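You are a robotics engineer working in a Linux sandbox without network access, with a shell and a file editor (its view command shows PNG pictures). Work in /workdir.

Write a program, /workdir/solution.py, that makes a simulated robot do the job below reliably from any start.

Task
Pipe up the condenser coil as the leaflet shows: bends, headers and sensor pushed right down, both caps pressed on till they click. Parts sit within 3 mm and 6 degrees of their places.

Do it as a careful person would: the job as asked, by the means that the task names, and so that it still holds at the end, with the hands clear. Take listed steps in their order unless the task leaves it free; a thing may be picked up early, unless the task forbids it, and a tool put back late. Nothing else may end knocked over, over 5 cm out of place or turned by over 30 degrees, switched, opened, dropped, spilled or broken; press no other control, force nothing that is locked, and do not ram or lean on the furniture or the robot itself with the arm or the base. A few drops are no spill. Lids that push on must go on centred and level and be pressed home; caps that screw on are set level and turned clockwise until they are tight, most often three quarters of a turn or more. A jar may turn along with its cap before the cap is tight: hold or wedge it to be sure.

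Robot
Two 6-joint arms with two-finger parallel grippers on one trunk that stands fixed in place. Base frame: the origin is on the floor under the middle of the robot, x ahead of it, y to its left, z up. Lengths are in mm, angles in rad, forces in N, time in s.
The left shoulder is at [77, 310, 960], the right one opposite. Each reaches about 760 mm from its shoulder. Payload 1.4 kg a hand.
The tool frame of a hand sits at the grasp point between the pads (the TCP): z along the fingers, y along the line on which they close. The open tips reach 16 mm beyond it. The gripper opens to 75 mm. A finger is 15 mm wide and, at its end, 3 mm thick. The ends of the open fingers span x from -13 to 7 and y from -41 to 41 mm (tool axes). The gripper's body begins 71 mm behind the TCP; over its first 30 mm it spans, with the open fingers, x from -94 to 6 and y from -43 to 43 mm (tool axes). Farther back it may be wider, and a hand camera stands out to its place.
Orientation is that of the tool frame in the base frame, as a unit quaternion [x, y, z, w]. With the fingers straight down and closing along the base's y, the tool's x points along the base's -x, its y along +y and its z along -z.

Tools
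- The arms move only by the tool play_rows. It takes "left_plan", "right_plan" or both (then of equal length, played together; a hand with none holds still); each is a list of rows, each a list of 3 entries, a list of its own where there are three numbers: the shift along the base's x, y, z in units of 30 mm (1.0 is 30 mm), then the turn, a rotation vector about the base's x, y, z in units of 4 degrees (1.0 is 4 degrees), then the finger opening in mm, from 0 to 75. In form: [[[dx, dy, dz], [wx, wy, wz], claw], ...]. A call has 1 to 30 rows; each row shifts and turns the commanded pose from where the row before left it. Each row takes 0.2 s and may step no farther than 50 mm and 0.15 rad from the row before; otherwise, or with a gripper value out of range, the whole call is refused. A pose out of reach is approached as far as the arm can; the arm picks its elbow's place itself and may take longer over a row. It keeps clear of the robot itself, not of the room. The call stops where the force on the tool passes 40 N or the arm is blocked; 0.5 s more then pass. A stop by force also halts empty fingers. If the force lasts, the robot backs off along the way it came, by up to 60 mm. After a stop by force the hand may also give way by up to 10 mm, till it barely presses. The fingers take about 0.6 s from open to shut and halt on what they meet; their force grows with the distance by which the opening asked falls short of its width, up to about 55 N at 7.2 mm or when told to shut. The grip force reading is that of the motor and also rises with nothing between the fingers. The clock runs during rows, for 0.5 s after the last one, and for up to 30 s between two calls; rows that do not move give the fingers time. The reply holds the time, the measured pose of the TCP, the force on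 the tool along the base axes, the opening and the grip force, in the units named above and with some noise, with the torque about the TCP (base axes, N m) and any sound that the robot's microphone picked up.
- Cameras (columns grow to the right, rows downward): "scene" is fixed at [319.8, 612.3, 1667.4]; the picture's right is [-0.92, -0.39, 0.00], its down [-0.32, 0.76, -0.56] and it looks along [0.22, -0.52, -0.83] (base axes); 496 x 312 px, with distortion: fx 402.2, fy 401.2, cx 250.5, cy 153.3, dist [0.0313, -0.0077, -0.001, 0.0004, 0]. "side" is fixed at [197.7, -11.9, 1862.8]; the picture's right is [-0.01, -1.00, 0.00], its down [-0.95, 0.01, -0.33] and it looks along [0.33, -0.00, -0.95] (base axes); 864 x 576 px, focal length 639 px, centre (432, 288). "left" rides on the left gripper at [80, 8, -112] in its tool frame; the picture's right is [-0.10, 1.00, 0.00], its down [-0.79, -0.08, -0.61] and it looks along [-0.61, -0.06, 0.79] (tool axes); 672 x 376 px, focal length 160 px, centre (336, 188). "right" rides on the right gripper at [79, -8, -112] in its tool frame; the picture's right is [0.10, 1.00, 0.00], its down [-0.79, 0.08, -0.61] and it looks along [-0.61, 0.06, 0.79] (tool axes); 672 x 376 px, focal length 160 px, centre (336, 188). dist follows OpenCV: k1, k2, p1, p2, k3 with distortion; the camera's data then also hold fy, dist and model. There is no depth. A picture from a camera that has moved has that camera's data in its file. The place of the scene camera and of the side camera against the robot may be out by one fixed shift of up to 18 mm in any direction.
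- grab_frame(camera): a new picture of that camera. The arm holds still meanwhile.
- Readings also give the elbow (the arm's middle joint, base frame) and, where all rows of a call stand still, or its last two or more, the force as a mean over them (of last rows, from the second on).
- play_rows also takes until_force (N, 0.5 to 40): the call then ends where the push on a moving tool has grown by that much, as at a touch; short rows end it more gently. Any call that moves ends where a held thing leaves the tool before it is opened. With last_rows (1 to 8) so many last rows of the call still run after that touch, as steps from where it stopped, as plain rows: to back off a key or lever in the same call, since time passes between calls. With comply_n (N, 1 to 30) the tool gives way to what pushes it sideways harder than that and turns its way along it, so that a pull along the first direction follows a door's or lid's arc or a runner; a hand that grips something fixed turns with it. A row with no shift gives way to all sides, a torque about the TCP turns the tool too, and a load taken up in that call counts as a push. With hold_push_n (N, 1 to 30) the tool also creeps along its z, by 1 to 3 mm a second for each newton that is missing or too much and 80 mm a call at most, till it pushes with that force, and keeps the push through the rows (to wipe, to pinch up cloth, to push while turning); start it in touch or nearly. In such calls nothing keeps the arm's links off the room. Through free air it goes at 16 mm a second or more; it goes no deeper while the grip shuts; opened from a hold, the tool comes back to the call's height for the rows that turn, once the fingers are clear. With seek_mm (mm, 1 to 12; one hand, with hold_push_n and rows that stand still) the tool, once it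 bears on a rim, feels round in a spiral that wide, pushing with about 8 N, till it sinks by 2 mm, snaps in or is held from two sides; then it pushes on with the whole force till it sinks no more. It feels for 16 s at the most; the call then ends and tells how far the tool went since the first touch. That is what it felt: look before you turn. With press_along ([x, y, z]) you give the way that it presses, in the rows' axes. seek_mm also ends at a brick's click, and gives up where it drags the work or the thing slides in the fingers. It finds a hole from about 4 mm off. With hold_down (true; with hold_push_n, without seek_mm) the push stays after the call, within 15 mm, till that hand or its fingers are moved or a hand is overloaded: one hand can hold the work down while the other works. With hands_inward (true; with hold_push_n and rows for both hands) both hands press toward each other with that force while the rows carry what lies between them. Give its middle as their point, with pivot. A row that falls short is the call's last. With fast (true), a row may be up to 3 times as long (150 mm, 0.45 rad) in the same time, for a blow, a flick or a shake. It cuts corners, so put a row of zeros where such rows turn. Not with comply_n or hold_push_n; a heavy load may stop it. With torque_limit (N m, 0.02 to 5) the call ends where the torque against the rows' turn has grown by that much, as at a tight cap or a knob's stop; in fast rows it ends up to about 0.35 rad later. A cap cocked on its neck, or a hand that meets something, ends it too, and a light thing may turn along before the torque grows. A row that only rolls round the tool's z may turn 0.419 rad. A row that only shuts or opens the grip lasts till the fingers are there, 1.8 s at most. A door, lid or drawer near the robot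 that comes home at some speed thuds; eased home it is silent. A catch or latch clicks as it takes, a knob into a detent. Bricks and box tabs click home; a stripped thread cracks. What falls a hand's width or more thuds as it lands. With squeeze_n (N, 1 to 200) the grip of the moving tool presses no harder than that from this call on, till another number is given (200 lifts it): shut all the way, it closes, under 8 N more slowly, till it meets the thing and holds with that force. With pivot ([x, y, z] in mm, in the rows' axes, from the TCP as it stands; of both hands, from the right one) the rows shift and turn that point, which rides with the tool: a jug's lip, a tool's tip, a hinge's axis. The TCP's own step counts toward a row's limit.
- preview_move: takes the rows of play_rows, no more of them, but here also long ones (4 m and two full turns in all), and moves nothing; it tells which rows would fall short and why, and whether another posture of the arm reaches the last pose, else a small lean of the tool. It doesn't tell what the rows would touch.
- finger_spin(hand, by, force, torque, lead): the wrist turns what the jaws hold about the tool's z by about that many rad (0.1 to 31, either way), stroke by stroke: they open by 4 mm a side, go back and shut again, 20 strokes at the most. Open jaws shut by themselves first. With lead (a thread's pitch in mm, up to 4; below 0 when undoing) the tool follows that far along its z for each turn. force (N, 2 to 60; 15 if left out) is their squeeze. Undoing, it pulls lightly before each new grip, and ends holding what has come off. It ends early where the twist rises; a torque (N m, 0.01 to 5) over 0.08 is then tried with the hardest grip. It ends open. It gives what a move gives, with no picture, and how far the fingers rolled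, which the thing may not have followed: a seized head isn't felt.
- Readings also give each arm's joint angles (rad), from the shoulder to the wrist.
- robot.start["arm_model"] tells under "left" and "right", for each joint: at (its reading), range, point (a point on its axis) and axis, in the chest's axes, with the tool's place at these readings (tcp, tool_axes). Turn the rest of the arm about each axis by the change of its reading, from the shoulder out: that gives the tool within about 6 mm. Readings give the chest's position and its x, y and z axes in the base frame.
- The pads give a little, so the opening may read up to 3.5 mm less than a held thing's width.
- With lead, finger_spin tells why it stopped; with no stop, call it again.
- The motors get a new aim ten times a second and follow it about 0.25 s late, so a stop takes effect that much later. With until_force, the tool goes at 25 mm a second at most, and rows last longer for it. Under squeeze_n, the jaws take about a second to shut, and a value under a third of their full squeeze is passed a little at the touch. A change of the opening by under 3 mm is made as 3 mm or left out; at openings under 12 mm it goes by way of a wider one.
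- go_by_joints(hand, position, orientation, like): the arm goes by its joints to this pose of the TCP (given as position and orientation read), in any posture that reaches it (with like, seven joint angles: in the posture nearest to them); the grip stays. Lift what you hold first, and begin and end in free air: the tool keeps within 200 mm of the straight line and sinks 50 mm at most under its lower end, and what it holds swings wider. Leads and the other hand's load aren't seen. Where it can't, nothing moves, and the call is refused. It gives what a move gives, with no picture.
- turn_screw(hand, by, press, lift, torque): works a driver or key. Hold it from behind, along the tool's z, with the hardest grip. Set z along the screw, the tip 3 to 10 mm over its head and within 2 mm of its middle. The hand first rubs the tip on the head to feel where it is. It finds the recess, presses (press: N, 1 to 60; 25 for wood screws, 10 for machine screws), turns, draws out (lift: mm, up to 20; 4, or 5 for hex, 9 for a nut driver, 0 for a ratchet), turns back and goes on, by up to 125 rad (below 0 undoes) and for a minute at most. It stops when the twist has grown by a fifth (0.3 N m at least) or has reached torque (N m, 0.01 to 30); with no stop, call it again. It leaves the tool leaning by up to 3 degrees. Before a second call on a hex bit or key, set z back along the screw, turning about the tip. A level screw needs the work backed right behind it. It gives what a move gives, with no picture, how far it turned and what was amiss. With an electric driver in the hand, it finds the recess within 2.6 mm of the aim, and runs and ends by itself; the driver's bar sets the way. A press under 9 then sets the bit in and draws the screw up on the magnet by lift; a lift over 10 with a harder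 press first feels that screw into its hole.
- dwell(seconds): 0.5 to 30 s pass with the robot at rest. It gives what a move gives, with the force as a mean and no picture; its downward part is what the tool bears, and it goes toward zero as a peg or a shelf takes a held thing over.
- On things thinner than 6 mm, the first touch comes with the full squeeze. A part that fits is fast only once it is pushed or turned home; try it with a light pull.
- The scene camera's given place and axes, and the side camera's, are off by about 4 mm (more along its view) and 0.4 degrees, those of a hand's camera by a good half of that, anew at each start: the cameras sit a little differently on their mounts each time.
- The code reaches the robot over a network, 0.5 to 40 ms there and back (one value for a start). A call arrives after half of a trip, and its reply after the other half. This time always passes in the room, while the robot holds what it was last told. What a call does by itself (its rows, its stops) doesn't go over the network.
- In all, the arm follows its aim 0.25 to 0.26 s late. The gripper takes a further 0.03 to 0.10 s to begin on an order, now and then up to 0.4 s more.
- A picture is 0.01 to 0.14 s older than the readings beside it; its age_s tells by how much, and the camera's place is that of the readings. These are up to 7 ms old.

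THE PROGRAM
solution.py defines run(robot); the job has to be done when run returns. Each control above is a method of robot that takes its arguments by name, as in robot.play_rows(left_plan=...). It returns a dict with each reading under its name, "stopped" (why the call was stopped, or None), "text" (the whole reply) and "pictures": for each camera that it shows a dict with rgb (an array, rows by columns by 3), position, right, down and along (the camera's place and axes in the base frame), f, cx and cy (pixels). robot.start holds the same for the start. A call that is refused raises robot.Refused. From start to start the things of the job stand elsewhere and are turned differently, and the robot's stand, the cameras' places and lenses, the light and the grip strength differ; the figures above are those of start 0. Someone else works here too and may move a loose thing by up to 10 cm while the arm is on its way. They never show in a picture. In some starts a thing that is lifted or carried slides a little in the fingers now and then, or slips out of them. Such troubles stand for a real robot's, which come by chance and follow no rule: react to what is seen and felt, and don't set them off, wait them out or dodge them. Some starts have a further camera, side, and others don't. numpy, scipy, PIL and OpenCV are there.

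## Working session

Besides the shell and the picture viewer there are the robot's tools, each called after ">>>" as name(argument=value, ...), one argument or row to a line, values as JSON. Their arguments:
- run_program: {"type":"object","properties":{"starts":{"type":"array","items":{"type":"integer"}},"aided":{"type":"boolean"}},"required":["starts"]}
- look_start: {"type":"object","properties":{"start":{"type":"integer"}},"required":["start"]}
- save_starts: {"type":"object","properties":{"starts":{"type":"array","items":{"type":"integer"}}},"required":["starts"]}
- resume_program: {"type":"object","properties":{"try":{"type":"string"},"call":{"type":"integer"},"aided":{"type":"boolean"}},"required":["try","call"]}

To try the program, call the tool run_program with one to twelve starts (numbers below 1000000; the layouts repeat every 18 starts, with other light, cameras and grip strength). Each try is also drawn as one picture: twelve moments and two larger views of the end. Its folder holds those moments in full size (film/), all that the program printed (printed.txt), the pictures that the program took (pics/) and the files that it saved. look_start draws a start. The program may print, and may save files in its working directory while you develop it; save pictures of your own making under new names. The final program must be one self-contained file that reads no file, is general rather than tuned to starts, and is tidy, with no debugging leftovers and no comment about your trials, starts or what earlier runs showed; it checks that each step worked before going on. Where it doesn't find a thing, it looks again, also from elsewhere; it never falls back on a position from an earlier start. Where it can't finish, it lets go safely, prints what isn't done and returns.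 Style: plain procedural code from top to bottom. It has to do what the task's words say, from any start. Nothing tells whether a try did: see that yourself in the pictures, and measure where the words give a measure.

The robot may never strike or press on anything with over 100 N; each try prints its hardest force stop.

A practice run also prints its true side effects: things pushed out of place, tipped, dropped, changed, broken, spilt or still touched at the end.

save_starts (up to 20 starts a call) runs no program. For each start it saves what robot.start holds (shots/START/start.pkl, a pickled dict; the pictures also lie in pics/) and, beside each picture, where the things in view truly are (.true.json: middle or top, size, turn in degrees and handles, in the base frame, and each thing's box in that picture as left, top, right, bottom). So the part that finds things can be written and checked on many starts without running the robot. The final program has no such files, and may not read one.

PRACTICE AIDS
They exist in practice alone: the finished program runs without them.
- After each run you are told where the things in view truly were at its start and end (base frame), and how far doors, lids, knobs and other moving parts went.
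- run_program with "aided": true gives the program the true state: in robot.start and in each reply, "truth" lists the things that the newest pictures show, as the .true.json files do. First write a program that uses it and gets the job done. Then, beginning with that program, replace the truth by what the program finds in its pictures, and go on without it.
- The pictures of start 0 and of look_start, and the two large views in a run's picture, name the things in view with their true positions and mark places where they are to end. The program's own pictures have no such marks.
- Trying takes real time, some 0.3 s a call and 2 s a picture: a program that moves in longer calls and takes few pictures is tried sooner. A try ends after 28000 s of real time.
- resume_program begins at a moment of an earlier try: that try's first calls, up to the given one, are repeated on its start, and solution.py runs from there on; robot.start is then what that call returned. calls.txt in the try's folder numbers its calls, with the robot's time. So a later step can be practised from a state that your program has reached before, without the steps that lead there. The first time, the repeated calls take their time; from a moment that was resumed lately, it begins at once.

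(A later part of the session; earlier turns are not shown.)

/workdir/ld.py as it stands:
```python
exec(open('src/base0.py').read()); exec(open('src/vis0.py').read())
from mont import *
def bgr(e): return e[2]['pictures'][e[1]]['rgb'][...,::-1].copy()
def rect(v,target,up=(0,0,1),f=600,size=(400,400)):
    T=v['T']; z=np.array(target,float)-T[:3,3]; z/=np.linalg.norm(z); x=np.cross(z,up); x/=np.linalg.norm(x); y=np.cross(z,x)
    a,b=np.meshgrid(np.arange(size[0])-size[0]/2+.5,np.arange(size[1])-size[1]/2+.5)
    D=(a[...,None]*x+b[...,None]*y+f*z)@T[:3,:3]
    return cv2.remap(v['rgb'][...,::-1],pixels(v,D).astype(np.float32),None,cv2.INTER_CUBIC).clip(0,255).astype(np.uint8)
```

```bash
cd /workdir && ls -la . src runs v | head -150 && cat src/base0.py
```

```text
.:
total 92
drwxr-xr-x  8 agent agent 4096 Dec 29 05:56 .
drwxr-xr-x 22 root  root  4096 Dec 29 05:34 ..
-rw-r--r--  1 agent agent 1586 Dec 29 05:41 coil0.json
-rw-r--r--  1 agent agent  254 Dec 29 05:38 crop.py
-rw-r--r--  1 agent agent 1132 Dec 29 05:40 dev0.py
-rw-r--r--  1 agent agent  449 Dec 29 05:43 kin0.py
-rw-r--r--  1 agent agent  587 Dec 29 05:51 ld.py
-rw-r--r--  1 agent agent  478 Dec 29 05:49 mock.py
-rw-r--r--  1 agent agent  468 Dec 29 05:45 mont.py
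drwxr-xr-x  2 agent agent 4096 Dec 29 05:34 pics
-rw-r--r--  1 agent agent 3949 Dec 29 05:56 pl.py
drwxr-xr-x  5 agent agent 4096 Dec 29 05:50 runs
drwxr-xr-x 20 agent agent 4096 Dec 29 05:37 shots
-rw-r--r--  1 agent agent 4159 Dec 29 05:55 shp.py
-rw-r--r--  1 agent agent 6012 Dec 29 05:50 solution.py
drwxr-xr-x  2 agent agent 4096 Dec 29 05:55 src
drwxr-xr-x  3 agent agent 4096 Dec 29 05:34 start0
-rw-r--r--  1 agent agent  865 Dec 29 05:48 t1.py
-rw-r--r--  1 agent agent 1164 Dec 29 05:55 t2.py
-rw-r--r--  1 agent agent 1667 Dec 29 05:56 t3.py
drwxr-xr-x  2 agent agent 4096 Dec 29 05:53 v

runs:
total 20
drwxr-xr-x 5 agent agent 4096 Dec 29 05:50 .
drwxr-xr-x 8 agent agent 4096 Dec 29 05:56 ..
drwxr-xr-x 3 agent agent 4096 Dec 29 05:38 002_start14
drwxr-xr-x 4 agent agent 4096 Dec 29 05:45 003_start0
drwxr-xr-x 4 agent agent 4096 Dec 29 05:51 004_start0

src:
total 28
drwxr-xr-x 2 agent agent 4096 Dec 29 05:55 .
drwxr-xr-x 8 agent agent 4096 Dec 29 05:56 ..
-rw-r--r-- 1 agent agent 3832 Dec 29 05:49 base0.py
-rw-r--r-- 1 agent agent  815 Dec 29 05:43 e1.py
-rw-r--r-- 1 agent agent 2180 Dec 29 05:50 e2.py
-rw-r--r-- 1 agent agent 6438 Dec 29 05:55 vis0.py

v:
total 51620
drwxr-xr-x 2 agent agent     4096 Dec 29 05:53 .
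drwxr-xr-x 8 agent agent     4096 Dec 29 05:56 ..
-rw-r--r-- 1 agent agent 28303147 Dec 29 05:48 Ts.pkl
-rw-r--r-- 1 agent agent   579364 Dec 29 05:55 a.png
-rw-r--r-- 1 agent agent  1538682 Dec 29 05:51 b.png
-rw-r--r-- 1 agent agent  2127816 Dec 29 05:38 m0.png
-rw-r--r-- 1 agent agent  2094461 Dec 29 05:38 m1.png
-rw-r--r-- 1 agent agent 18195453 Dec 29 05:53 obs.pkl
import pickle, time
import numpy as np, cv2
from scipy.spatial.transform import Rotation as Rot
np.set_printoptions(precision=2,suppress=True,linewidth=200)
SIDE={'left':1,'right':-1}
LOW=np.array([-2.583,-1.535,0.24,-1.535,0.035,-2.059]); HIGH=np.array([3.019,2.059,3.054,1.535,3.106,2.059])
UPPER,FORE,WRIST,HAND,OFFSET=264.0,252.2,73.85,166.45,43.85
def rot(axis,a):
    c,s=np.cos(a),np.sin(a)
    return np.array({'x':[[1,0,0],[0,c,-s],[0,s,c]],'y':[[c,0,s],[0,1,0],[-s,0,c]],'z':[[c,-s,0],[s,c,0],[0,0,1]]}[axis])
def fk(hand,q):
    s=SIDE[hand]; A=rot('z',-s*q[0]); b=q[1]+q[2]-0.24; f=q[1]+q[2]+q[3]
    w=np.array([20+UPPER*np.sin(q[1])+FORE*np.sin(b)+WRIST*np.sin(f),0,UPPER*np.cos(q[1])+FORE*np.cos(b)+WRIST*np.cos(f)])
    R=A@rot('y',f)@rot('x',-s*(q[4]-np.pi/2))@rot('z',-s*q[5])
    return np.array([60,300*s,960.])+A@w+R@[OFFSET,0,HAND],R
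def ik(hand,p,R):
    s=SIDE[hand]; w=p-R@[OFFSET,0,HAND]-[60,300*s,960.]
    az=np.arctan2(w[1],w[0]); M=rot('z',-az)@R
    f=np.arctan2(M[0,2],M[2,2])%(2*np.pi); b=-np.arcsin(M[1,2]); c=np.arctan2(M[1,0],M[1,1])
    r=np.hypot(w[0],w[1])-20-WRIST*np.sin(f); h=w[2]-WRIST*np.cos(f); d=np.hypot(r,h)
    e=np.arccos(np.clip((d*d-UPPER**2-FORE**2)/(2*UPPER*FORE),-1,1))
    q2=np.arctan2(r,h)-np.arctan2(FORE*np.sin(e),UPPER+FORE*np.cos(e))
    q=np.array([-s*az,q2,e+0.24,f-q2-e-0.24,np.pi/2-s*b,-s*c])
    return q,UPPER+FORE-d
def tool(az,tilt,roll):
    "fingers lean by tilt toward azimuth az; roll 0 has the camera underneath"
    return rot('z',np.radians(az))@rot('y',np.pi-np.radians(tilt))@rot('z',np.radians(roll))
def pose(r,hand): return np.array(r[hand+'_position'],float),Rot.from_quat(r[hand+'_orientation']).as_matrix()
def joints(r,hand): return np.delete(np.array(r[hand+'_joint angles']),2)
LOG=[]
class S: pass
def begin(robot):
    S.robot=robot; S.r=robot.start
    S.cmd={h:pose(robot.start,h) for h in SIDE}; S.grip={h:75. for h in SIDE}
def play(hand,poses,grip=None,**kw):
    if grip is not None: S.grip[hand]=grip
    rows=[];p0,R0=S.cmd[hand]
    for p,R in poses:
        rows.append([((p-p0)/30).tolist(),(Rot.from_matrix(R@R0.T).as_rotvec(degrees=True)/4).tolist(),float(S.grip[hand])]); p0,R0=p,R
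    S.cmd[hand]=(p0,R0)
    for k in range(0,len(rows),30):
        S.r=S.robot.play_rows(**{hand+'_plan':rows[k:k+30]},**kw)
        if S.r['stopped']: print('STOP',S.r['stopped'])
    return S.r
def path(hand,p,R,step=35,turn=0.12):
    q0,_=ik(hand,*S.cmd[hand]); q1,m=ik(hand,p,R)
    if m<0 or (q1<LOW).any() or (q1>HIGH).any(): print('UNREACH',q1,m)
    n=1
    while True:
        P=[fk(hand,q0+(q1-q0)*k/n) for k in range(n)]+[(p,R)]
        if all(np.linalg.norm(a[0]-b[0])<=step and Rot.from_matrix(a[1]@b[1].T).magnitude()<=turn for a,b in zip(P,P[1:])): return P[1:]
        n+=1
def line(hand,p,R,step=10,turn=0.08):
    p0,R0=S.cmd[hand]; w=Rot.from_matrix(R@R0.T).as_rotvec()
    n=int(max(1,np.ceil(np.linalg.norm(p-p0)/step),np.ceil(np.linalg.norm(w)/turn)))
    return [(p0+(p-p0)*k/n,Rot.from_rotvec(w*k/n).as_matrix()@R0) for k in range(1,n+1)]
def report(hand,tag=''):
    p,R=pose(S.r,hand); pc,Rc=S.cmd[hand]; q=joints(S.r,hand)
    print(tag,'t',S.r['time'],'p',p,'dp',p-pc,'dR',Rot.from_matrix(R@Rc.T).as_rotvec(degrees=True),'dq',np.degrees(q-ik(hand,pc,Rc)[0]),'fk',fk(hand,q)[0]-p,'F',np.array(S.r[hand+'_contact_force']),'w',S.r[hand+'_width'],flush=True)
def snap(cam,tag=''):
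    r=S.robot.grab_frame(camera=cam); LOG.append((tag,cam,r,{h:S.cmd[h] for h in SIDE},{k:v for k,v in S.r.items() if k!='pictures'})); return r['pictures'][cam]
def dump(): pickle.dump(LOG,open('log.pkl','wb'))
def jac(hand,q):
    p,R=fk(hand,q); J=np.zeros((6,6))
    for k in range(6):
        d=np.zeros(6); d[k]=1e-5; p1,R1=fk(hand,q+d)
        J[:3,k]=(p1-p)/1e-5/1000; J[3:,k]=Rot.from_matrix(R1@R.T).as_rotvec()/1e-5
    return J
```

```bash
cd /workdir && cat src/vis0.py
```

```text
def frame(R=np.eye(3),p=(0,0,0)):
    T=np.eye(4); T[:3,:3]=R; T[:3,3]=p; return T
def inv(T): return frame(T[:3,:3].T,-T[:3,:3].T@T[:3,3])
def carry(T,X): return np.asarray(X,float)@T[:3,:3].T+T[:3,3]
def twist(v): return frame(Rot.from_rotvec(v[3:]).as_matrix(),v[:3])
def untwist(T): return np.r_[T[:3,3],Rot.from_matrix(T[:3,:3]).as_rotvec()]
def at(x,y,z,yaw=0): return frame(rot('z',np.radians(yaw)),(x,y,z))
GREY,COPPER,RED,BLUE,YELLOW,BLACK,SLATE,STEEL,HIDDEN=range(9)
COLOUR=np.array([[150,150,146],[150,98,58],[165,42,42],[45,95,175],[190,175,30],[50,50,50],[75,90,110],[130,130,130],[60,60,60]],float)
def view(pic):
    U,_,V=np.linalg.svd(np.array([pic['right'],pic['down'],pic['along']]).T)
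    return dict(T=frame(U@V,pic['position']),f=np.array([pic['f'],pic.get('fy',pic['f'])]),c=np.array([pic['cx'],pic['cy']])-0.5,dist=pic.get('dist'),rgb=pic['rgb'].astype(np.float32))
def pixels(v,X):
    x=X[...,:2]/np.maximum(X[...,2:],1.0)
    if v['dist'] is not None:
        k1,k2,p1,p2,k3=v['dist']; r=np.minimum((x*x).sum(-1),2); a,b=x[...,0],x[...,1]; g=1+k1*r+k2*r*r+k3*r**3
        x=np.stack([a*g+2*p1*a*b+p2*(r+2*a*a),b*g+p1*(r+2*b*b)+2*p2*a*b],-1)
    return x*v['f']+v['c']
def ring(c,r,axis=(0,0,1),n=28):
    a=np.array(axis,float); a/=np.linalg.norm(a); u=np.cross(a,[0,1,0] if abs(a[1])<.9 else [1,0,0]); u/=np.linalg.norm(u)
    t=np.arange(n)*2*np.pi/n
    return np.array(c,float)+r*1.004*(np.outer(np.cos(t),u)+np.outer(np.sin(t),np.cross(a,u)))
def turned(kind,profile,origin=(0,0,0),axis=(0,0,1)):
    R=[ring(np.add(origin,np.multiply(axis,z)),r,axis) for z,r in profile]
    return [(kind,np.vstack([a,b])) for a,b in zip(R,R[1:])]
def box(kind,lo,hi): return [(kind,np.array([[x,y,z] for x in (lo[0],hi[0]) for y in (lo[1],hi[1]) for z in (lo[2],hi[2])],float))]
def moved(M,T): return [(k,carry(T,X)) for k,X in M]
def outline(v,M,T,others=(),K=3):
    h,w=v['rgb'].shape[:2]; lab=np.zeros((h*K,w*K),np.uint8); P=[]; W=inv(v['T'])
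    for own,pieces,A in ((1,M,W@T),(0,others,W)):
        for kind,X in pieces:
            C=carry(A,X)
            if C[:,2].min()<12: continue
            uv=pixels(v,C); lo,hi=uv.min(0),uv.max(0)
            if hi[0]<0 or hi[1]<0 or lo[0]>w or lo[1]>h: continue
            k=cv2.convexHull(uv.astype(np.float32),returnPoints=False)[:,0]
            flat=np.ptp(X[:,2])<1e-6
            P.append((np.linalg.norm(C.mean(0))+1000*flat,own,kind,X[k],uv[k]))
    P.sort(key=lambda a:-a[0]); out=[np.zeros((0,8))]
    for _,own,kind,X,uv in P:
        cv2.fillConvexPoly(lab,np.round(((uv+.5)*K-.5)*16).astype(np.int32),kind+16*own,cv2.LINE_8,4)
        if not own or kind in (GREY,HIDDEN): continue
        e=np.roll(uv,-1,0)-uv; L=np.hypot(*e.T)+1e-9; s=np.r_[0,np.cumsum(L)]
        t=np.arange(.5,s[-1],1.0); k=np.searchsorted(s,t)-1; a=((t-s[k])/L[k])[:,None]
        out.append(np.c_[X[k]*(1-a)+np.roll(X,-1,0)[k]*a,uv[k]+e[k]*a,e[k,1]/L[k],-e[k,0]/L[k],np.full(len(k),kind)])
    o=np.vstack(out); o=o[(o[:,3]>4)&(o[:,3]<w-5)&(o[:,4]>4)&(o[:,4]<h-5)]
    def label(d):
        q=((o[:,3:5]+d*o[:,5:7]+.5)*K).astype(int); return lab[q[:,1],q[:,0]]
    beyond=label(.7)%16
    ok=(label(-.6)==o[:,7]+16)&(label(-1.6)==o[:,7]+16)&(beyond!=o[:,7])&(label(1.5)%16==beyond)&(label(2.3)%16==beyond)&(beyond!=HIDDEN)
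    return np.c_[o,beyond][ok]
def contrast(o):
    d=COLOUR[o[:,7].astype(int)]-COLOUR[o[:,8].astype(int)]; c=d-d.mean(1,keepdims=True); n=np.linalg.norm(c,axis=1,keepdims=True)
    return np.where(n>35,c/np.maximum(n,1),np.sign(d.mean(1,keepdims=True))/4)
LUMA=0
def peak(g,d,w):
    k=np.argmax(g[:,1:-1]*w[...,1:-1],1)+1; i=np.arange(len(g)); a,b,c=g[i,k-1],g[i,k],g[i,k+1]
    return d[k]+.25*np.clip((a-c)/np.minimum(a-2*b+c,-1e-6),-2,2),b
def edges(v,o,reach):
    d=np.arange(-reach-1,reach+1.01,.5); P=o[:,None,3:5]+d[None,:,None]*o[:,None,5:7]
    p=cv2.remap(v['rgb'],P.astype(np.float32),None,cv2.INTER_CUBIC,borderMode=cv2.BORDER_REPLICATE)
    step=p[:,:-2]-p[:,2:]; d=d[1:-1]; g=np.einsum('nkc,nc->nk',step,contrast(o))
    x,b=peak(g,d,np.exp(-.5*(d/reach)**2))
    if LUMA:
        l=step@np.array([.3,.59,.11])*LUMA
        x,_=peak(np.hypot(np.maximum(g,0),l),d,np.exp(-.5*((d-x[:,None])/1.0)**2))
    return x,b
def rows_for(v,T,o):
    A=inv(v['T'])@T; X=o[:,:3]; C=carry(A,X); n=o[:,5:7]*v['f']
    g=np.c_[n/C[:,2:],-(n*C[:,:2]).sum(1)/C[:,2]**2]@A[:3,:3]
    return np.c_[g,np.cross(X,g)]
def fit(views,M,T,sigma=(30,30,30,10,10,10),reaches=(4,3,2,1.5,1.5),others=()):
    T0=T; prior=np.diag(1/np.r_[sigma[:3],np.radians(sigma[3:]),.3]**2)
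    for reach in reaches:
        O=[outline(v,M,T,others) for v in views]
        if not sum(map(len,O)): return T,dict(score=0,n=0)
        d,g=np.hstack([edges(v,o,reach) for v,o in zip(views,O) if len(o)]); J=np.vstack([rows_for(v,T,o) for v,o in zip(views,O)]); J=np.c_[J,np.ones(len(J))]
        x=np.zeros(7); w0=np.clip((g-2)/8,0,1); x0=np.r_[untwist(inv(T)@T0),0]
        for k in range(5):
            w=w0/(1+((d-J@x)/(reach/5))**2)/reach**2*2
            H=J.T@(J*w[:,None])+prior; x=np.linalg.solve(H,J.T@(w*d)+prior@x0)
        T=T@twist(x[:6])
    res=d-J@x; inl=(abs(res)<.6)&(g>4)
    return T,dict(o=O,res=res,inl=inl,score=inl.mean(),n=int(inl.sum()),bias=x[6],rms=res[inl].std(),g=g,H=H,d=d,w=w)
def coarse(v,M,T,span=(24,24,24),step=3,top=4,others=()):
    o=outline(v,M,T,others); o=o[::max(1,len(o)//200)]
    B=cv2.GaussianBlur(v['rgb'],(0,0),1.5); c=contrast(o)
    D=np.stack(np.meshgrid(*[np.arange(-(s//step),s//step+1)*step for s in span]),-1).reshape(-1,3)
    uv=pixels(v,carry(inv(v['T'])@T,o[None,:,:3]+D[:,None])).astype(np.float32); n=o[:,5:7].astype(np.float32)*1.5
    s=np.clip(((cv2.remap(B,uv-n,None,1)-cv2.remap(B,uv+n,None,1))*c).sum(2),-20,20).mean(1)
    out=[]
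    for k in np.argsort(-s):
        if all(np.linalg.norm(D[k]-d)>2.5*step for d in out): out.append(D[k])
        if len(out)==top: break
    return [T@frame(p=d) for d in out]
def draw(v,o,s=3,box=None,inl=None):
    im=cv2.resize(v['rgb'][...,::-1].astype(np.uint8),None,fx=s,fy=s,interpolation=cv2.INTER_CUBIC)
    for k,(u,w) in enumerate(o[:,3:5]): cv2.circle(im,(int((u+.5)*s),int((w+.5)*s)),0 if s<5 else 1,(0,255,0) if inl is None or inl[k] else (255,0,255),-1)
    if box: im=im[max(0,box[1]*s):box[3]*s,max(0,box[0]*s):box[2]*s]
    return im
def mouths(P=38.1,R=33.0):
    return np.array([[(1-r)*R, (3.75-c-(0.5 if r==1 else 0))*P,0] for r in range(3) for c in range(8)])
```

```bash
cd /workdir && cat shp.py && cat pl.py
```

```text
exec(open('ld.py').read())
from scipy.spatial import cKDTree
RE=1.5
def shapefit(make,par,obs,free=None,its=6,sig=1.0,verbose=True):
    """obs: list of [views,T,others]"""
    par=dict(par); names=free or list(par); p0=np.array([par[n] for n in names])
    for it in range(its):
        A=np.eye(len(names))/sig**2; b=(p0-np.array([par[n] for n in names]))/sig**2; sc=[]
        for ob in obs:
            kw=ob[3] if len(ob)>3 else {}
            M=make(**{**par,**kw}); Ms=[make(**{**par,**kw,n:par[n]+.15}) for n in names]
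            T,s=fit(ob[0],M,ob[1],*ob[4:5],reaches=(RE+.5,RE),others=ob[2]); ob[1]=T; sc.append((s['score'],s['rms'],s['bias']))
            Js=[];Jp=[]
            for v,o in zip(ob[0],s['o']):
                cols=[]
                for M1 in Ms:
                    o1=outline(v,M1,T,ob[2]); dist,k=cKDTree(np.c_[o1[:,3:5],o1[:,5:7]*2]).query(np.c_[o[:,3:5],o[:,5:7]*2])
                    cols.append(np.where(dist<1.2,((o1[k,3:5]-o[:,3:5])*(o[:,5:7]+o1[k,5:7])/2).sum(1)/.15,0))
                Js.append(np.array(cols).T); Jp.append(rows_for(v,T,o))
            Js=np.vstack(Js); Jp=np.vstack(Jp); w=s['w']; d=s['res']+s['bias']
            G=np.linalg.solve(Jp.T@(Jp*w[:,None])+(np.diag(1/np.r_[ob[4][:3],np.radians(ob[4][3:])]**2) if len(ob)>4 else 1e-4*np.eye(6)),Jp.T@(Js*w[:,None])); Js=Js-Jp@G
            A+=Js.T@(Js*w[:,None]); b+=Js.T@(w*d)
        dx=np.linalg.solve(A,b)
        for n,x in zip(names,dx): par[n]+=float(np.clip(x,-1,1))
    if verbose: print({k:round(x,2) for k,x in par.items()},'sd',np.sqrt(np.diag(np.linalg.inv(A))),'score,rms,bias',np.mean(sc,0).round(3))
    return par
def coil(r1=8.3,a=3,r2=7.2,b=14,r3=6.4,h=18,R=33.,rr=13,wx=33,wy=-162,wr=5,wh=4,px=50,py0=-180,py1=165):
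    M=[]; m=mouths(38.1,R)
    for c in m: M+=turned(COPPER,[(0,r1),(-a,r2),(-b,r2),(-h,r3)],c)
    for k,kind in ((0,RED),(4,RED),(19,BLUE),(23,BLUE)): M+=[(kind,ring(m[k]+[0,0,-h],rr))]
    M+=[(YELLOW,ring((wx,wy,-h),rr))]+turned(COPPER,[(wh,wr),(-h,wr)],(wx,wy,0))
    return M
def bend(P=38.1,r=6.35,H=43.,z0=0):
    zc=H-P/2-6.35; out=turned(COPPER,[(z0,r),(zc,r)],(-P/2,0,0))+turned(COPPER,[(z0,r),(zc,r)],(P/2,0,0))
    R=[ring((P/2*np.cos(a),0,zc+P/2*np.sin(a)),r,(-np.sin(a),0,np.cos(a))) for a in np.linspace(0,np.pi,13)]
    return out+[(COPPER,np.vstack([a,b])) for a,b in zip(R,R[1:])]
def header(kind=BLUE,r=8,zc=60,L=90,b0=22,b1=52,rs=6.35,H=96,ch=2,rl=6.35,z0=10):
    X=(1,0,0); o=(0,0,zc); M=[]
    for s in (1,-1):
        M+=turned(COPPER,[(0,r),(s*b0/2,r),(s*b0,r)],o,X)+turned(kind,[(s*b0,r),(s*(b0+b1)/2,r),(s*b1,r)],o,X)+turned(COPPER,[(s*b1,r),(s*70,r),(s*(L-ch),r),(s*L,r-ch)],o,X)
        M+=turned(COPPER,[(z0,rl),(30,rl),(zc,rl)],(s*76.2,0,0))
    return M+turned(COPPER,[(zc,rs),(zc+15,rs),(H,rs)])
def sensor(rp=2.8,z1=22,z2=46,r=8,rt=5,H=54,ch=1):
    return turned(STEEL,[(0,rp),(z1,rp)])+turned(YELLOW,[(z1,r),(z2-ch,r),(z2,r-ch)])+turned(BLACK,[(z2,rt),(H,rt)])
def cap(kind=RED,r0=11,r1=10,H=18): return turned(kind,[(0,r0),(H,r1)])
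def defaults(f,**k):
    import inspect
    return {**{a:p.default for a,p in inspect.signature(f).parameters.items()},**k}
def locate(v,M,T,span=(18,18,9),step=2,others=(),sigma=(30,30,30,3,3,5)):
    c=[fit([v],M,T,sigma,reaches=(4,4,3,3,2,2),others=others) for T in coarse(v,M,T,span,step,others=others)]
    return max(c,key=lambda a:a[1]['score'])
def around(v,o,s=5,pad=8,inl=None):
    lo=o[:,3:5].min(0).astype(int)-pad; hi=o[:,3:5].max(0).astype(int)+pad
    return draw(v,o,s,(*lo,*hi),inl)
def fingers(w=75,zt=16,f0=4,f1=6,f2=6,b0=-5,b1=-20,b2=-45,b3=-70,t0=3,t1=7,t2=16,t3=28,g0=0,g1=0,u0=3,u1=5,u2=10,u3=14,zb=-52,kind=BLACK):
    st=[(zt,f0,b0,t0,u0,g0),(0,f1,b1,t1,u1,(g0*3+g1)/4),(-28,(f1+f2)/2,b2,t2,u2,(g0+2*g1)/3),(zb,f2,b3,t3,u3,g1)]; M=[]
    for s in (1,-1):
        R=[np.array([[f,s*(w/2+g),z],[f,s*(w/2+g+t),z],[b,s*(w/2+g+u),z],[b,s*(w/2+g),z]]) for z,f,b,t,u,g in st]
        M+=[(kind,np.vstack([a,b])) for a,b in zip(R,R[1:])]
    return M
def gripper(w=75,**k):
    return fingers(w,**k)+box(HIDDEN,(-94,-43,-90),(6,43,-60))+box(HIDDEN,(-100,-w/2-30,-62),(6,w/2+30,-51))+turned(HIDDEN,[(-85,30),(-150,30)],(-44,0,0))
exec(open('shp.py').read())
import json,glob
def truth(i):
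    T={}
    for f in glob.glob(f'shots/{i}/pics/*.true.json'):
        for t in json.load(open(f))['things']: T[(t['name'],tuple(t['centre']))]=t
    return list(T.values())
def ikv(hand,T):
    s=SIDE[hand]; R=T[...,:3,:3]; w=T[...,:3,3]-R@[OFFSET,0,HAND]-[60,300*s,960.]
    az=np.arctan2(w[...,1],w[...,0]); c,n=np.cos(az)[...,None],np.sin(az)[...,None]
    m0=c*R[...,0,:]+n*R[...,1,:]; m1=c*R[...,1,:]-n*R[...,0,:]
    f=np.arctan2(m0[...,2],R[...,2,2])%(2*np.pi); b=-np.arcsin(np.clip(m1[...,2],-1,1)); c=np.arctan2(m1[...,0],m1[...,1])
    r=np.hypot(w[...,0],w[...,1])-20-WRIST*np.sin(f); h=w[...,2]-WRIST*np.cos(f); d=np.hypot(r,h)
    e=np.arccos(np.clip((d*d-UPPER**2-FORE**2)/(2*UPPER*FORE),-1,1))
    q2=np.arctan2(r,h)-np.arctan2(FORE*np.sin(e),UPPER+FORE*np.cos(e))
    q=np.stack([-s*az,q2,e+0.24,f-q2-e-0.24,np.pi/2-s*b,-s*c],-1)
    lim=np.degrees(np.minimum(q-LOW,HIGH-q))[...,[0,1,3,4,5]].min(-1)
    return q,np.minimum(UPPER+FORE-d,lim)
def skin(w):
    P=[]
    Z=[16,0,-28,-52,-60]
    for z in np.r_[16:-20:-4,-20:-61:-8]:
        f,b,t,u=[np.interp(-z,-np.array(Z),a) for a in ([3,4.5,6,7,7],[-8,-21,-43,-70,-94],[3,5.5,13,24,26],[3,5.5,10,16,16])]
        for a in np.linspace(0,1,int((f-b)/8)+2):
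            for y in (0,t+(u-t)*a):
                for s in (1,-1): P.append([f+(b-f)*a,s*(w/2+y),z])
    P+=[[x,y,z] for x in np.linspace(-94,6,9) for y in np.linspace(-43,43,8) for z in (-68,-85) if z==-68 or x in(-94,6) or abs(y)==43]
    P+=[[-44+30*np.cos(a),30*np.sin(a),z] for a in np.arange(0,6.28,.52) for z in (-105,-130,-160,-190)]
    P+=[[x,4,-125+dz] for x in range(-10,80,10) for dz in (-5,5)]
    A=np.array([[0,1,0],[-.79,0,-.61],[-.61,0,.79]])
    P+=[np.array([80,0,-112])+np.array([a,b,c])@A for a in (-23,0,23) for b in (-15,0,15) for c in (-30,-15,0)]
    return np.array(P)
X0,Y0,CELL=250,-650,2.
def relief(pieces,table=740):
    H=np.full((350,650),table,np.float32)
    for _,X in sorted(pieces,key=lambda p:p[1][:,2].max()):
        uv=((X[:,1::-1]-[Y0,X0])/CELL*16).astype(np.int32); cv2.fillConvexPoly(H,cv2.convexHull(uv),float(X[:,2].max()),cv2.LINE_8,4)
    return [(c,cv2.dilate(H,cv2.getStructuringElement(cv2.MORPH_ELLIPSE,(c+1,c+1)))+c) for c in (0,2,4,6,8,12)]
def clearance(H,T,P):
    W=np.einsum('nij,kj->nki',T[:,:3,:3],P)+T[:,None,:3,3]
    i=np.clip(np.round((W[...,0]-X0)/CELL).astype(int),0,349); j=np.clip(np.round((W[...,1]-Y0)/CELL).astype(int),0,649)
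    out=np.full(len(T),-5.)
    for c,h in H: out[(W[...,2]>h[i,j]).all(1)]=c
    return out
def layout(i):
    t=truth(i); d={}
    # true coil from side-camera estimate, shifted by that camera's error
    c=json.load(open('coil0.json'))[str(i)]; d['coil']=at(c[0],c[1],855)
    d['bends']=sorted([at(*a['centre'][:2],a['foot_top_z'][0],a['yaw']) for a in t if a['name']=='copper coil bend'],key=lambda T:-T[1,3])
    for a in t:
        for k in ('inlet','outlet','red','blue','yellow'):
            if a['name'].startswith(k): d[k]=at(*a['centre'][:2],a['foot_top_z'][0],a['yaw'])
    return d
MOD=dict(bend=bend(),inlet=header(RED,9.5,rs=7.9),outlet=header(),red=cap(),blue=cap(BLUE,9,8),yellow=sensor())
COIL=coil(8.9,wy=-163.5,wr=5.5,wh=5.5)+box(GREY,(-52,-182,-115),(52,170,-18))+box(GREY,(-65,-210,-115),(65,200,-90))
PAIRS=[(1,2),(5,6),(9,10),(13,14),(17,18),(21,22),(8,16),(3,11),(12,20),(7,15)]
def seat(a,b,depth=11):
    m=mouths(); d=m[b]-m[a]; return at(*((m[a]+m[b])/2)[:2],-depth,np.degrees(np.arctan2(d[1],d[0])))
def tube_grasps(pts,amax=60,bmax=65,step=5):
    G=[];I=[]
    for p in pts:
      for a in range(-amax,amax+1,step):
        for b in range(-bmax,bmax+1,step):
            for fl in (0,1):
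                R=rot('z',np.pi*fl)@rot('x',np.radians(a))@rot('y',np.pi-np.radians(b))
                G.append(frame(R,np.array(p)-R@[-4,0,7])); I.append((p[0],a,b,fl))
    return np.array(G),np.array(I)
def up(z): return frame(p=(0,0,z))
```

```bash
cd /workdir && cat t3.py ld.py src/e2.py mock.py mont.py crop.py; ls shots/0/pics; cat shots/0/pics/*side.true.json | head -80
```

```text
exec(open('pl.py').read())
G,I=tube_grasps([(0,0,36.65)],60,60)
tilt=np.degrees(np.arccos(-G[:,2,2]))
for i in range(18):
    d=layout(i); C=d['coil']; left=list(d['bends']); placed=[]
    rack=[b for b in left if b[2,3]>742]; Rk=rack[0].copy(); Rk[:3,3]=np.mean([b[:3,3] for b in rack],0)
    base=moved(COIL,C)+sum([moved(MOD[k],d[k]) for k in ('red','blue','yellow','inlet','outlet')],[])+moved(box(SLATE,(-34,-230,-5),(34,230,10)),Rk)
    line=[]
    for pr in PAIRS:
        best=[]
        Hp=relief(base+placed)
        for k,b in enumerate(left):
            ins=[j for j,x in enumerate(left) if x[2,3]>742]
            if b[2,3]>742 and k not in (ins[0],ins[-1]): continue
            H=relief(base+sum([moved(MOD['bend'],x) for x in left if x is not b],[]))
            for h in SIDE:
              for fl in (0,180):
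                A=b@G; B=C@seat(*pr)@at(0,0,0,fl)@G
                m=np.min([ikv(h,A)[1],ikv(h,up(20)@A)[1],ikv(h,B)[1],ikv(h,up(25)@B)[1]],0)
                j=np.where(m>0)[0]
                if not len(j): continue
                c=np.minimum(clearance(H,A[j],skin(28)),clearance(Hp,B[j],skin(22)))
                a_,b_=abs(I[j,1]),abs(I[j,2])
                sc=np.minimum(m[j],10)*3+np.minimum(c,6)*10-tilt[j]*.3-a_*b_*.02+(30 if b[2,3]<742 else 0)
                n=sc.argmax(); best.append((sc[n],k,h,I[j[n]],m[j[n]],c[n]))
        if not best: line.append('NONE'); left.pop(0); continue
        s,k,h,g,m,c=max(best,key=lambda a:a[0]); b=left.pop(k); placed+=moved(MOD['bend'],C@seat(*pr))
        line.append('%s%s%d,%d m%d c%d'%(h[0],'*' if b[2,3]<742 else ' ',g[1],g[2],min(m,20),c))
    print(i,' | '.join(line),flush=True)
exec(open('src/base0.py').read()); exec(open('src/vis0.py').read())
from mont import *
def bgr(e): return e[2]['pictures'][e[1]]['rgb'][...,::-1].copy()
def rect(v,target,up=(0,0,1),f=600,size=(400,400)):
    T=v['T']; z=np.array(target,float)-T[:3,3]; z/=np.linalg.norm(z); x=np.cross(z,up); x/=np.linalg.norm(x); y=np.cross(z,x)
    a,b=np.meshgrid(np.arange(size[0])-size[0]/2+.5,np.arange(size[1])-size[1]/2+.5)
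    D=(a[...,None]*x+b[...,None]*y+f*z)@T[:3,:3]
    return cv2.remap(v['rgb'][...,::-1],pixels(v,D).astype(np.float32),None,cv2.INTER_CUBIC).clip(0,255).astype(np.uint8)
def run(robot):
    begin(robot)
    def go(h,p,az,t,roll,tag,grip=None,pic=True):
        play(h,path(h,np.array(p,float),tool(az,t,roll)),grip); 
        if pic: report(h,tag); snap(h,tag)
    # parts seen by the right hand
    go('right',[520,-330,900],0,10,0,'sens0')
    go('right',[570,-306,800],0,35,0,'sens1')
    go('right',[570,-306,900],0,35,0,'',pic=False)
    go('right',[660,-330,900],0,40,0,'',pic=False)
    go('right',[690,-310,900],0,45,-90,'',pic=False)
    go('right',[700,-280,850],0,50,-100,'',pic=False) if 0 else None
    go('right',[690,-260,920],0,45,90,'hdr0',20)
    go('right',[690,-180,930],0,45,90,'hdr1')
    go('right',[690,-180,930],10,50,-90,'hdr2')
    go('right',[690,-110,930],10,55,-90,'hdr3')
    go('right',[690,-290,900],0,55,-90,'hdr4')
    go('right',[600,-300,950],0,30,0,'',pic=False)
    # left gripper seen by the right hand
    go('right',[480,-60,930],20,50,0,'',0,pic=False)
    for k,(roll,g) in enumerate([(0,75),(0,0),(60,0),(60,75),(-60,30),(-85,30)]):
        go('left',[430,90,870],0,0,roll,'',g,pic=False); play('left',[S.cmd['left']]*3); snap('right','g%d'%k)
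    snap('side','g'); snap('scene','g')
    go('right',[300,-350,980],0,0,0,'',pic=False)
    # stiffness
    h='left'
    go(h,[450,420,850],0,40,0,'s',0)
    go(h,[450,420,775],0,40,0,'s',0)
    def rep(tag):
        report(h,tag); q=joints(S.r,h); tau=jac(h,q).T@np.r_[S.r[h+'_contact_force'],S.r[h+'_torque']]; print('    tau',tau,'K',tau/(q-ik(h,*S.cmd[h])[0]))
    for k in range(5):
        p,R=S.cmd[h]; play(h,line(h,p+[0,0,-8],R)+[(p+[0,0,-8],R)]*2); rep('dn')
    snap(h,'pressed')
    q0=joints(S.r,h); K=np.array([80,80,80,10,10,10.])
    for F in (5,10,15,20,25,30,35):
        q=q0+jac(h,q0).T@[0,0,-F,0,0,0]/K
        P=path(h,*fk(h,q),step=10,turn=.04); play(h,P+[P[-1]]*2); rep('F%d'%F)
        if S.r['stopped']: break
    snap(h,'pressed')
    P=path(h,*fk(h,q0),step=10,turn=.04); play(h,P); rep('off')
    go(h,[450,420,850],0,40,0,'s',0)
    go(h,[560,480,850],20,70,0,'cam',0)
    for k in range(12):
        p,R=S.cmd[h]; play(h,line(h,p+[0,0,-6],R)+[(p+[0,0,-6],R)]*2); report(h,'cam')
    snap(h,'cam');snap('scene','cam')
    dump()
import pickle,sys,numpy as np
import solution as s
class Rb:
    Refused=Exception
    def __init__(me): me.start=pickle.load(open('shots/0/start.pkl','rb'))
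    def play_rows(me,**k):
        r=dict(me.start)
        for h in s.SIDE:
            p,R=s.S.cmd[h]; r[h+'_position']=p; r[h+'_orientation']=s.Rot.from_matrix(R).as_quat(); r[h+'_joint angles']=np.insert(s.ik(h,p,R)[0],2,0)
        return r
    def grab_frame(me,camera): return me.start
s.dump=lambda:0
s.run(Rb())
import sys,cv2,numpy as np
def mont(ims,cols,out,labels=None):
    ims=[cv2.imread(i) if isinstance(i,str) else i for i in ims]
    h=max(i.shape[0] for i in ims); w=max(i.shape[1] for i in ims)
    rows=(len(ims)+cols-1)//cols; M=np.zeros((rows*h,cols*w,3),np.uint8)
    for k,i in enumerate(ims):
        y,x=k//cols*h,k%cols*w; M[y:y+i.shape[0],x:x+i.shape[1]]=i
        if labels: cv2.putText(M,str(labels[k]),(x+4,y+18),0,.6,(0,255,255),2)
    cv2.imwrite(out,M)
import sys,cv2
def crop(src,x0,y0,x1,y1,s,out):
    im=cv2.imread(src)[y0:y1,x0:x1]
    cv2.imwrite(out,cv2.resize(im,None,fx=s,fy=s,interpolation=cv2.INTER_CUBIC))
if __name__=='__main__':
    a=sys.argv
    crop(a[1],*map(int,a[2:6]),float(a[6]),a[7])
000_left.json
000_left.png
000_left.true.json
000_right.json
000_right.png
000_right.true.json
000_scene.json
000_scene.png
000_scene.true.json
000_side.json
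000_side.png
000_side.true.json
{"time_s": 0.0, "things": [{"name": "copper coil bend", "centre": [491.0, 237.0, 761.0], "size": [51.0, 13.0, 43.0], "yaw": -173.0, "tilt": 0, "foot_top_z": [740.0, 783.0], "box": [278, 324, 290, 354]}, {"name": "copper coil bend", "centre": [496.0, 159.0, 766.0], "size": [51.0, 13.0, 43.0], "yaw": -7.0, "tilt": 0, "foot_top_z": [745.0, 788.0], "box": [321, 320, 334, 349]}, {"name": "copper coil bend", "centre": [491.0, 118.0, 766.0], "size": [51.0, 13.0, 43.0], "yaw": -7.0, "tilt": 0, "foot_top_z": [745.0, 788.0], "box": [345, 322, 357, 352]}, {"name": "copper coil bend", "centre": [486.0, 76.0, 766.0], "size": [51.0, 13.0, 43.0], "yaw": -7.0, "tilt": 0, "foot_top_z": [745.0, 788.0], "box": [368, 325, 380, 355]}, {"name": "copper coil bend", "centre": [481.0, 34.0, 766.0], "size": [51.0, 13.0, 43.0], "yaw": -7.0, "tilt": 0, "foot_top_z": [745.0, 788.0], "box": [392, 328, 403, 357]}, {"name": "copper coil bend", "centre": [475.0, -7.0, 766.0], "size": [51.0, 13.0, 43.0], "yaw": -7.0, "tilt": 0, "foot_top_z": [745.0, 788.0], "box": [416, 330, 426, 360]}, {"name": "copper coil bend", "centre": [470.0, -49.0, 766.0], "size": [51.0, 13.0, 43.0], "yaw": -7.0, "tilt": 0, "foot_top_z": [745.0, 788.0], "box": [440, 333, 449, 363]}, {"name": "copper coil bend", "centre": [465.0, -91.0, 766.0], "size": [51.0, 13.0, 43.0], "yaw": -7.0, "tilt": 0, "foot_top_z": [745.0, 788.0], "box": [463, 336, 473, 366]}, {"name": "copper coil bend", "centre": [460.0, -132.0, 766.0], "size": [51.0, 13.0, 43.0], "yaw": -7.0, "tilt": 0, "foot_top_z": [745.0, 788.0], "box": [486, 338, 497, 368]}, {"name": "copper coil bend", "centre": [455.0, -174.0, 766.0], "size": [51.0, 13.0, 43.0], "yaw": -7.0, "tilt": 0, "foot_top_z": [745.0, 788.0], "box": [510, 341, 521, 371]}, {"name":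 "inlet header", "centre": [676.0, 309.0, 793.0], "size": [180.0, 19.0, 96.0], "yaw": 4.0, "tilt": 0, "foot_top_z": [745.0, 841.0], "box": [236, 186, 258, 285]}, {"name": "outlet header", "centre": [655.0, -204.0, 793.0], "size": [180.0, 16.0, 96.0], "yaw": 0.0, "tilt": 0, "foot_top_z": [745.0, 841.0], "box": [520, 195, 537, 294]}, {"name": "yellow coil sensor", "centre": [515.0, -306.0, 767.0], "size": [16.0, 16.0, 54.0], "yaw": -168.0, "tilt": 0, "foot_top_z": [740.0, 794.0], "box": [583, 314, 595, 327]}, {"name": "red header cap", "centre": [538.0, 388.0, 749.0], "size": [22.0, 22.0, 18.0], "yaw": -148.0, "tilt": 0, "foot_top_z": [740.0, 758.0], "box": [196, 307, 212, 322]}, {"name": "blue header cap", "centre": [776.0, -257.0, 749.0], "size": [18.0, 18.0, 18.0], "yaw": -102.0, "tilt": 0, "foot_top_z": [740.0, 758.0], "box": [543, 189, 554, 201]}]}
```

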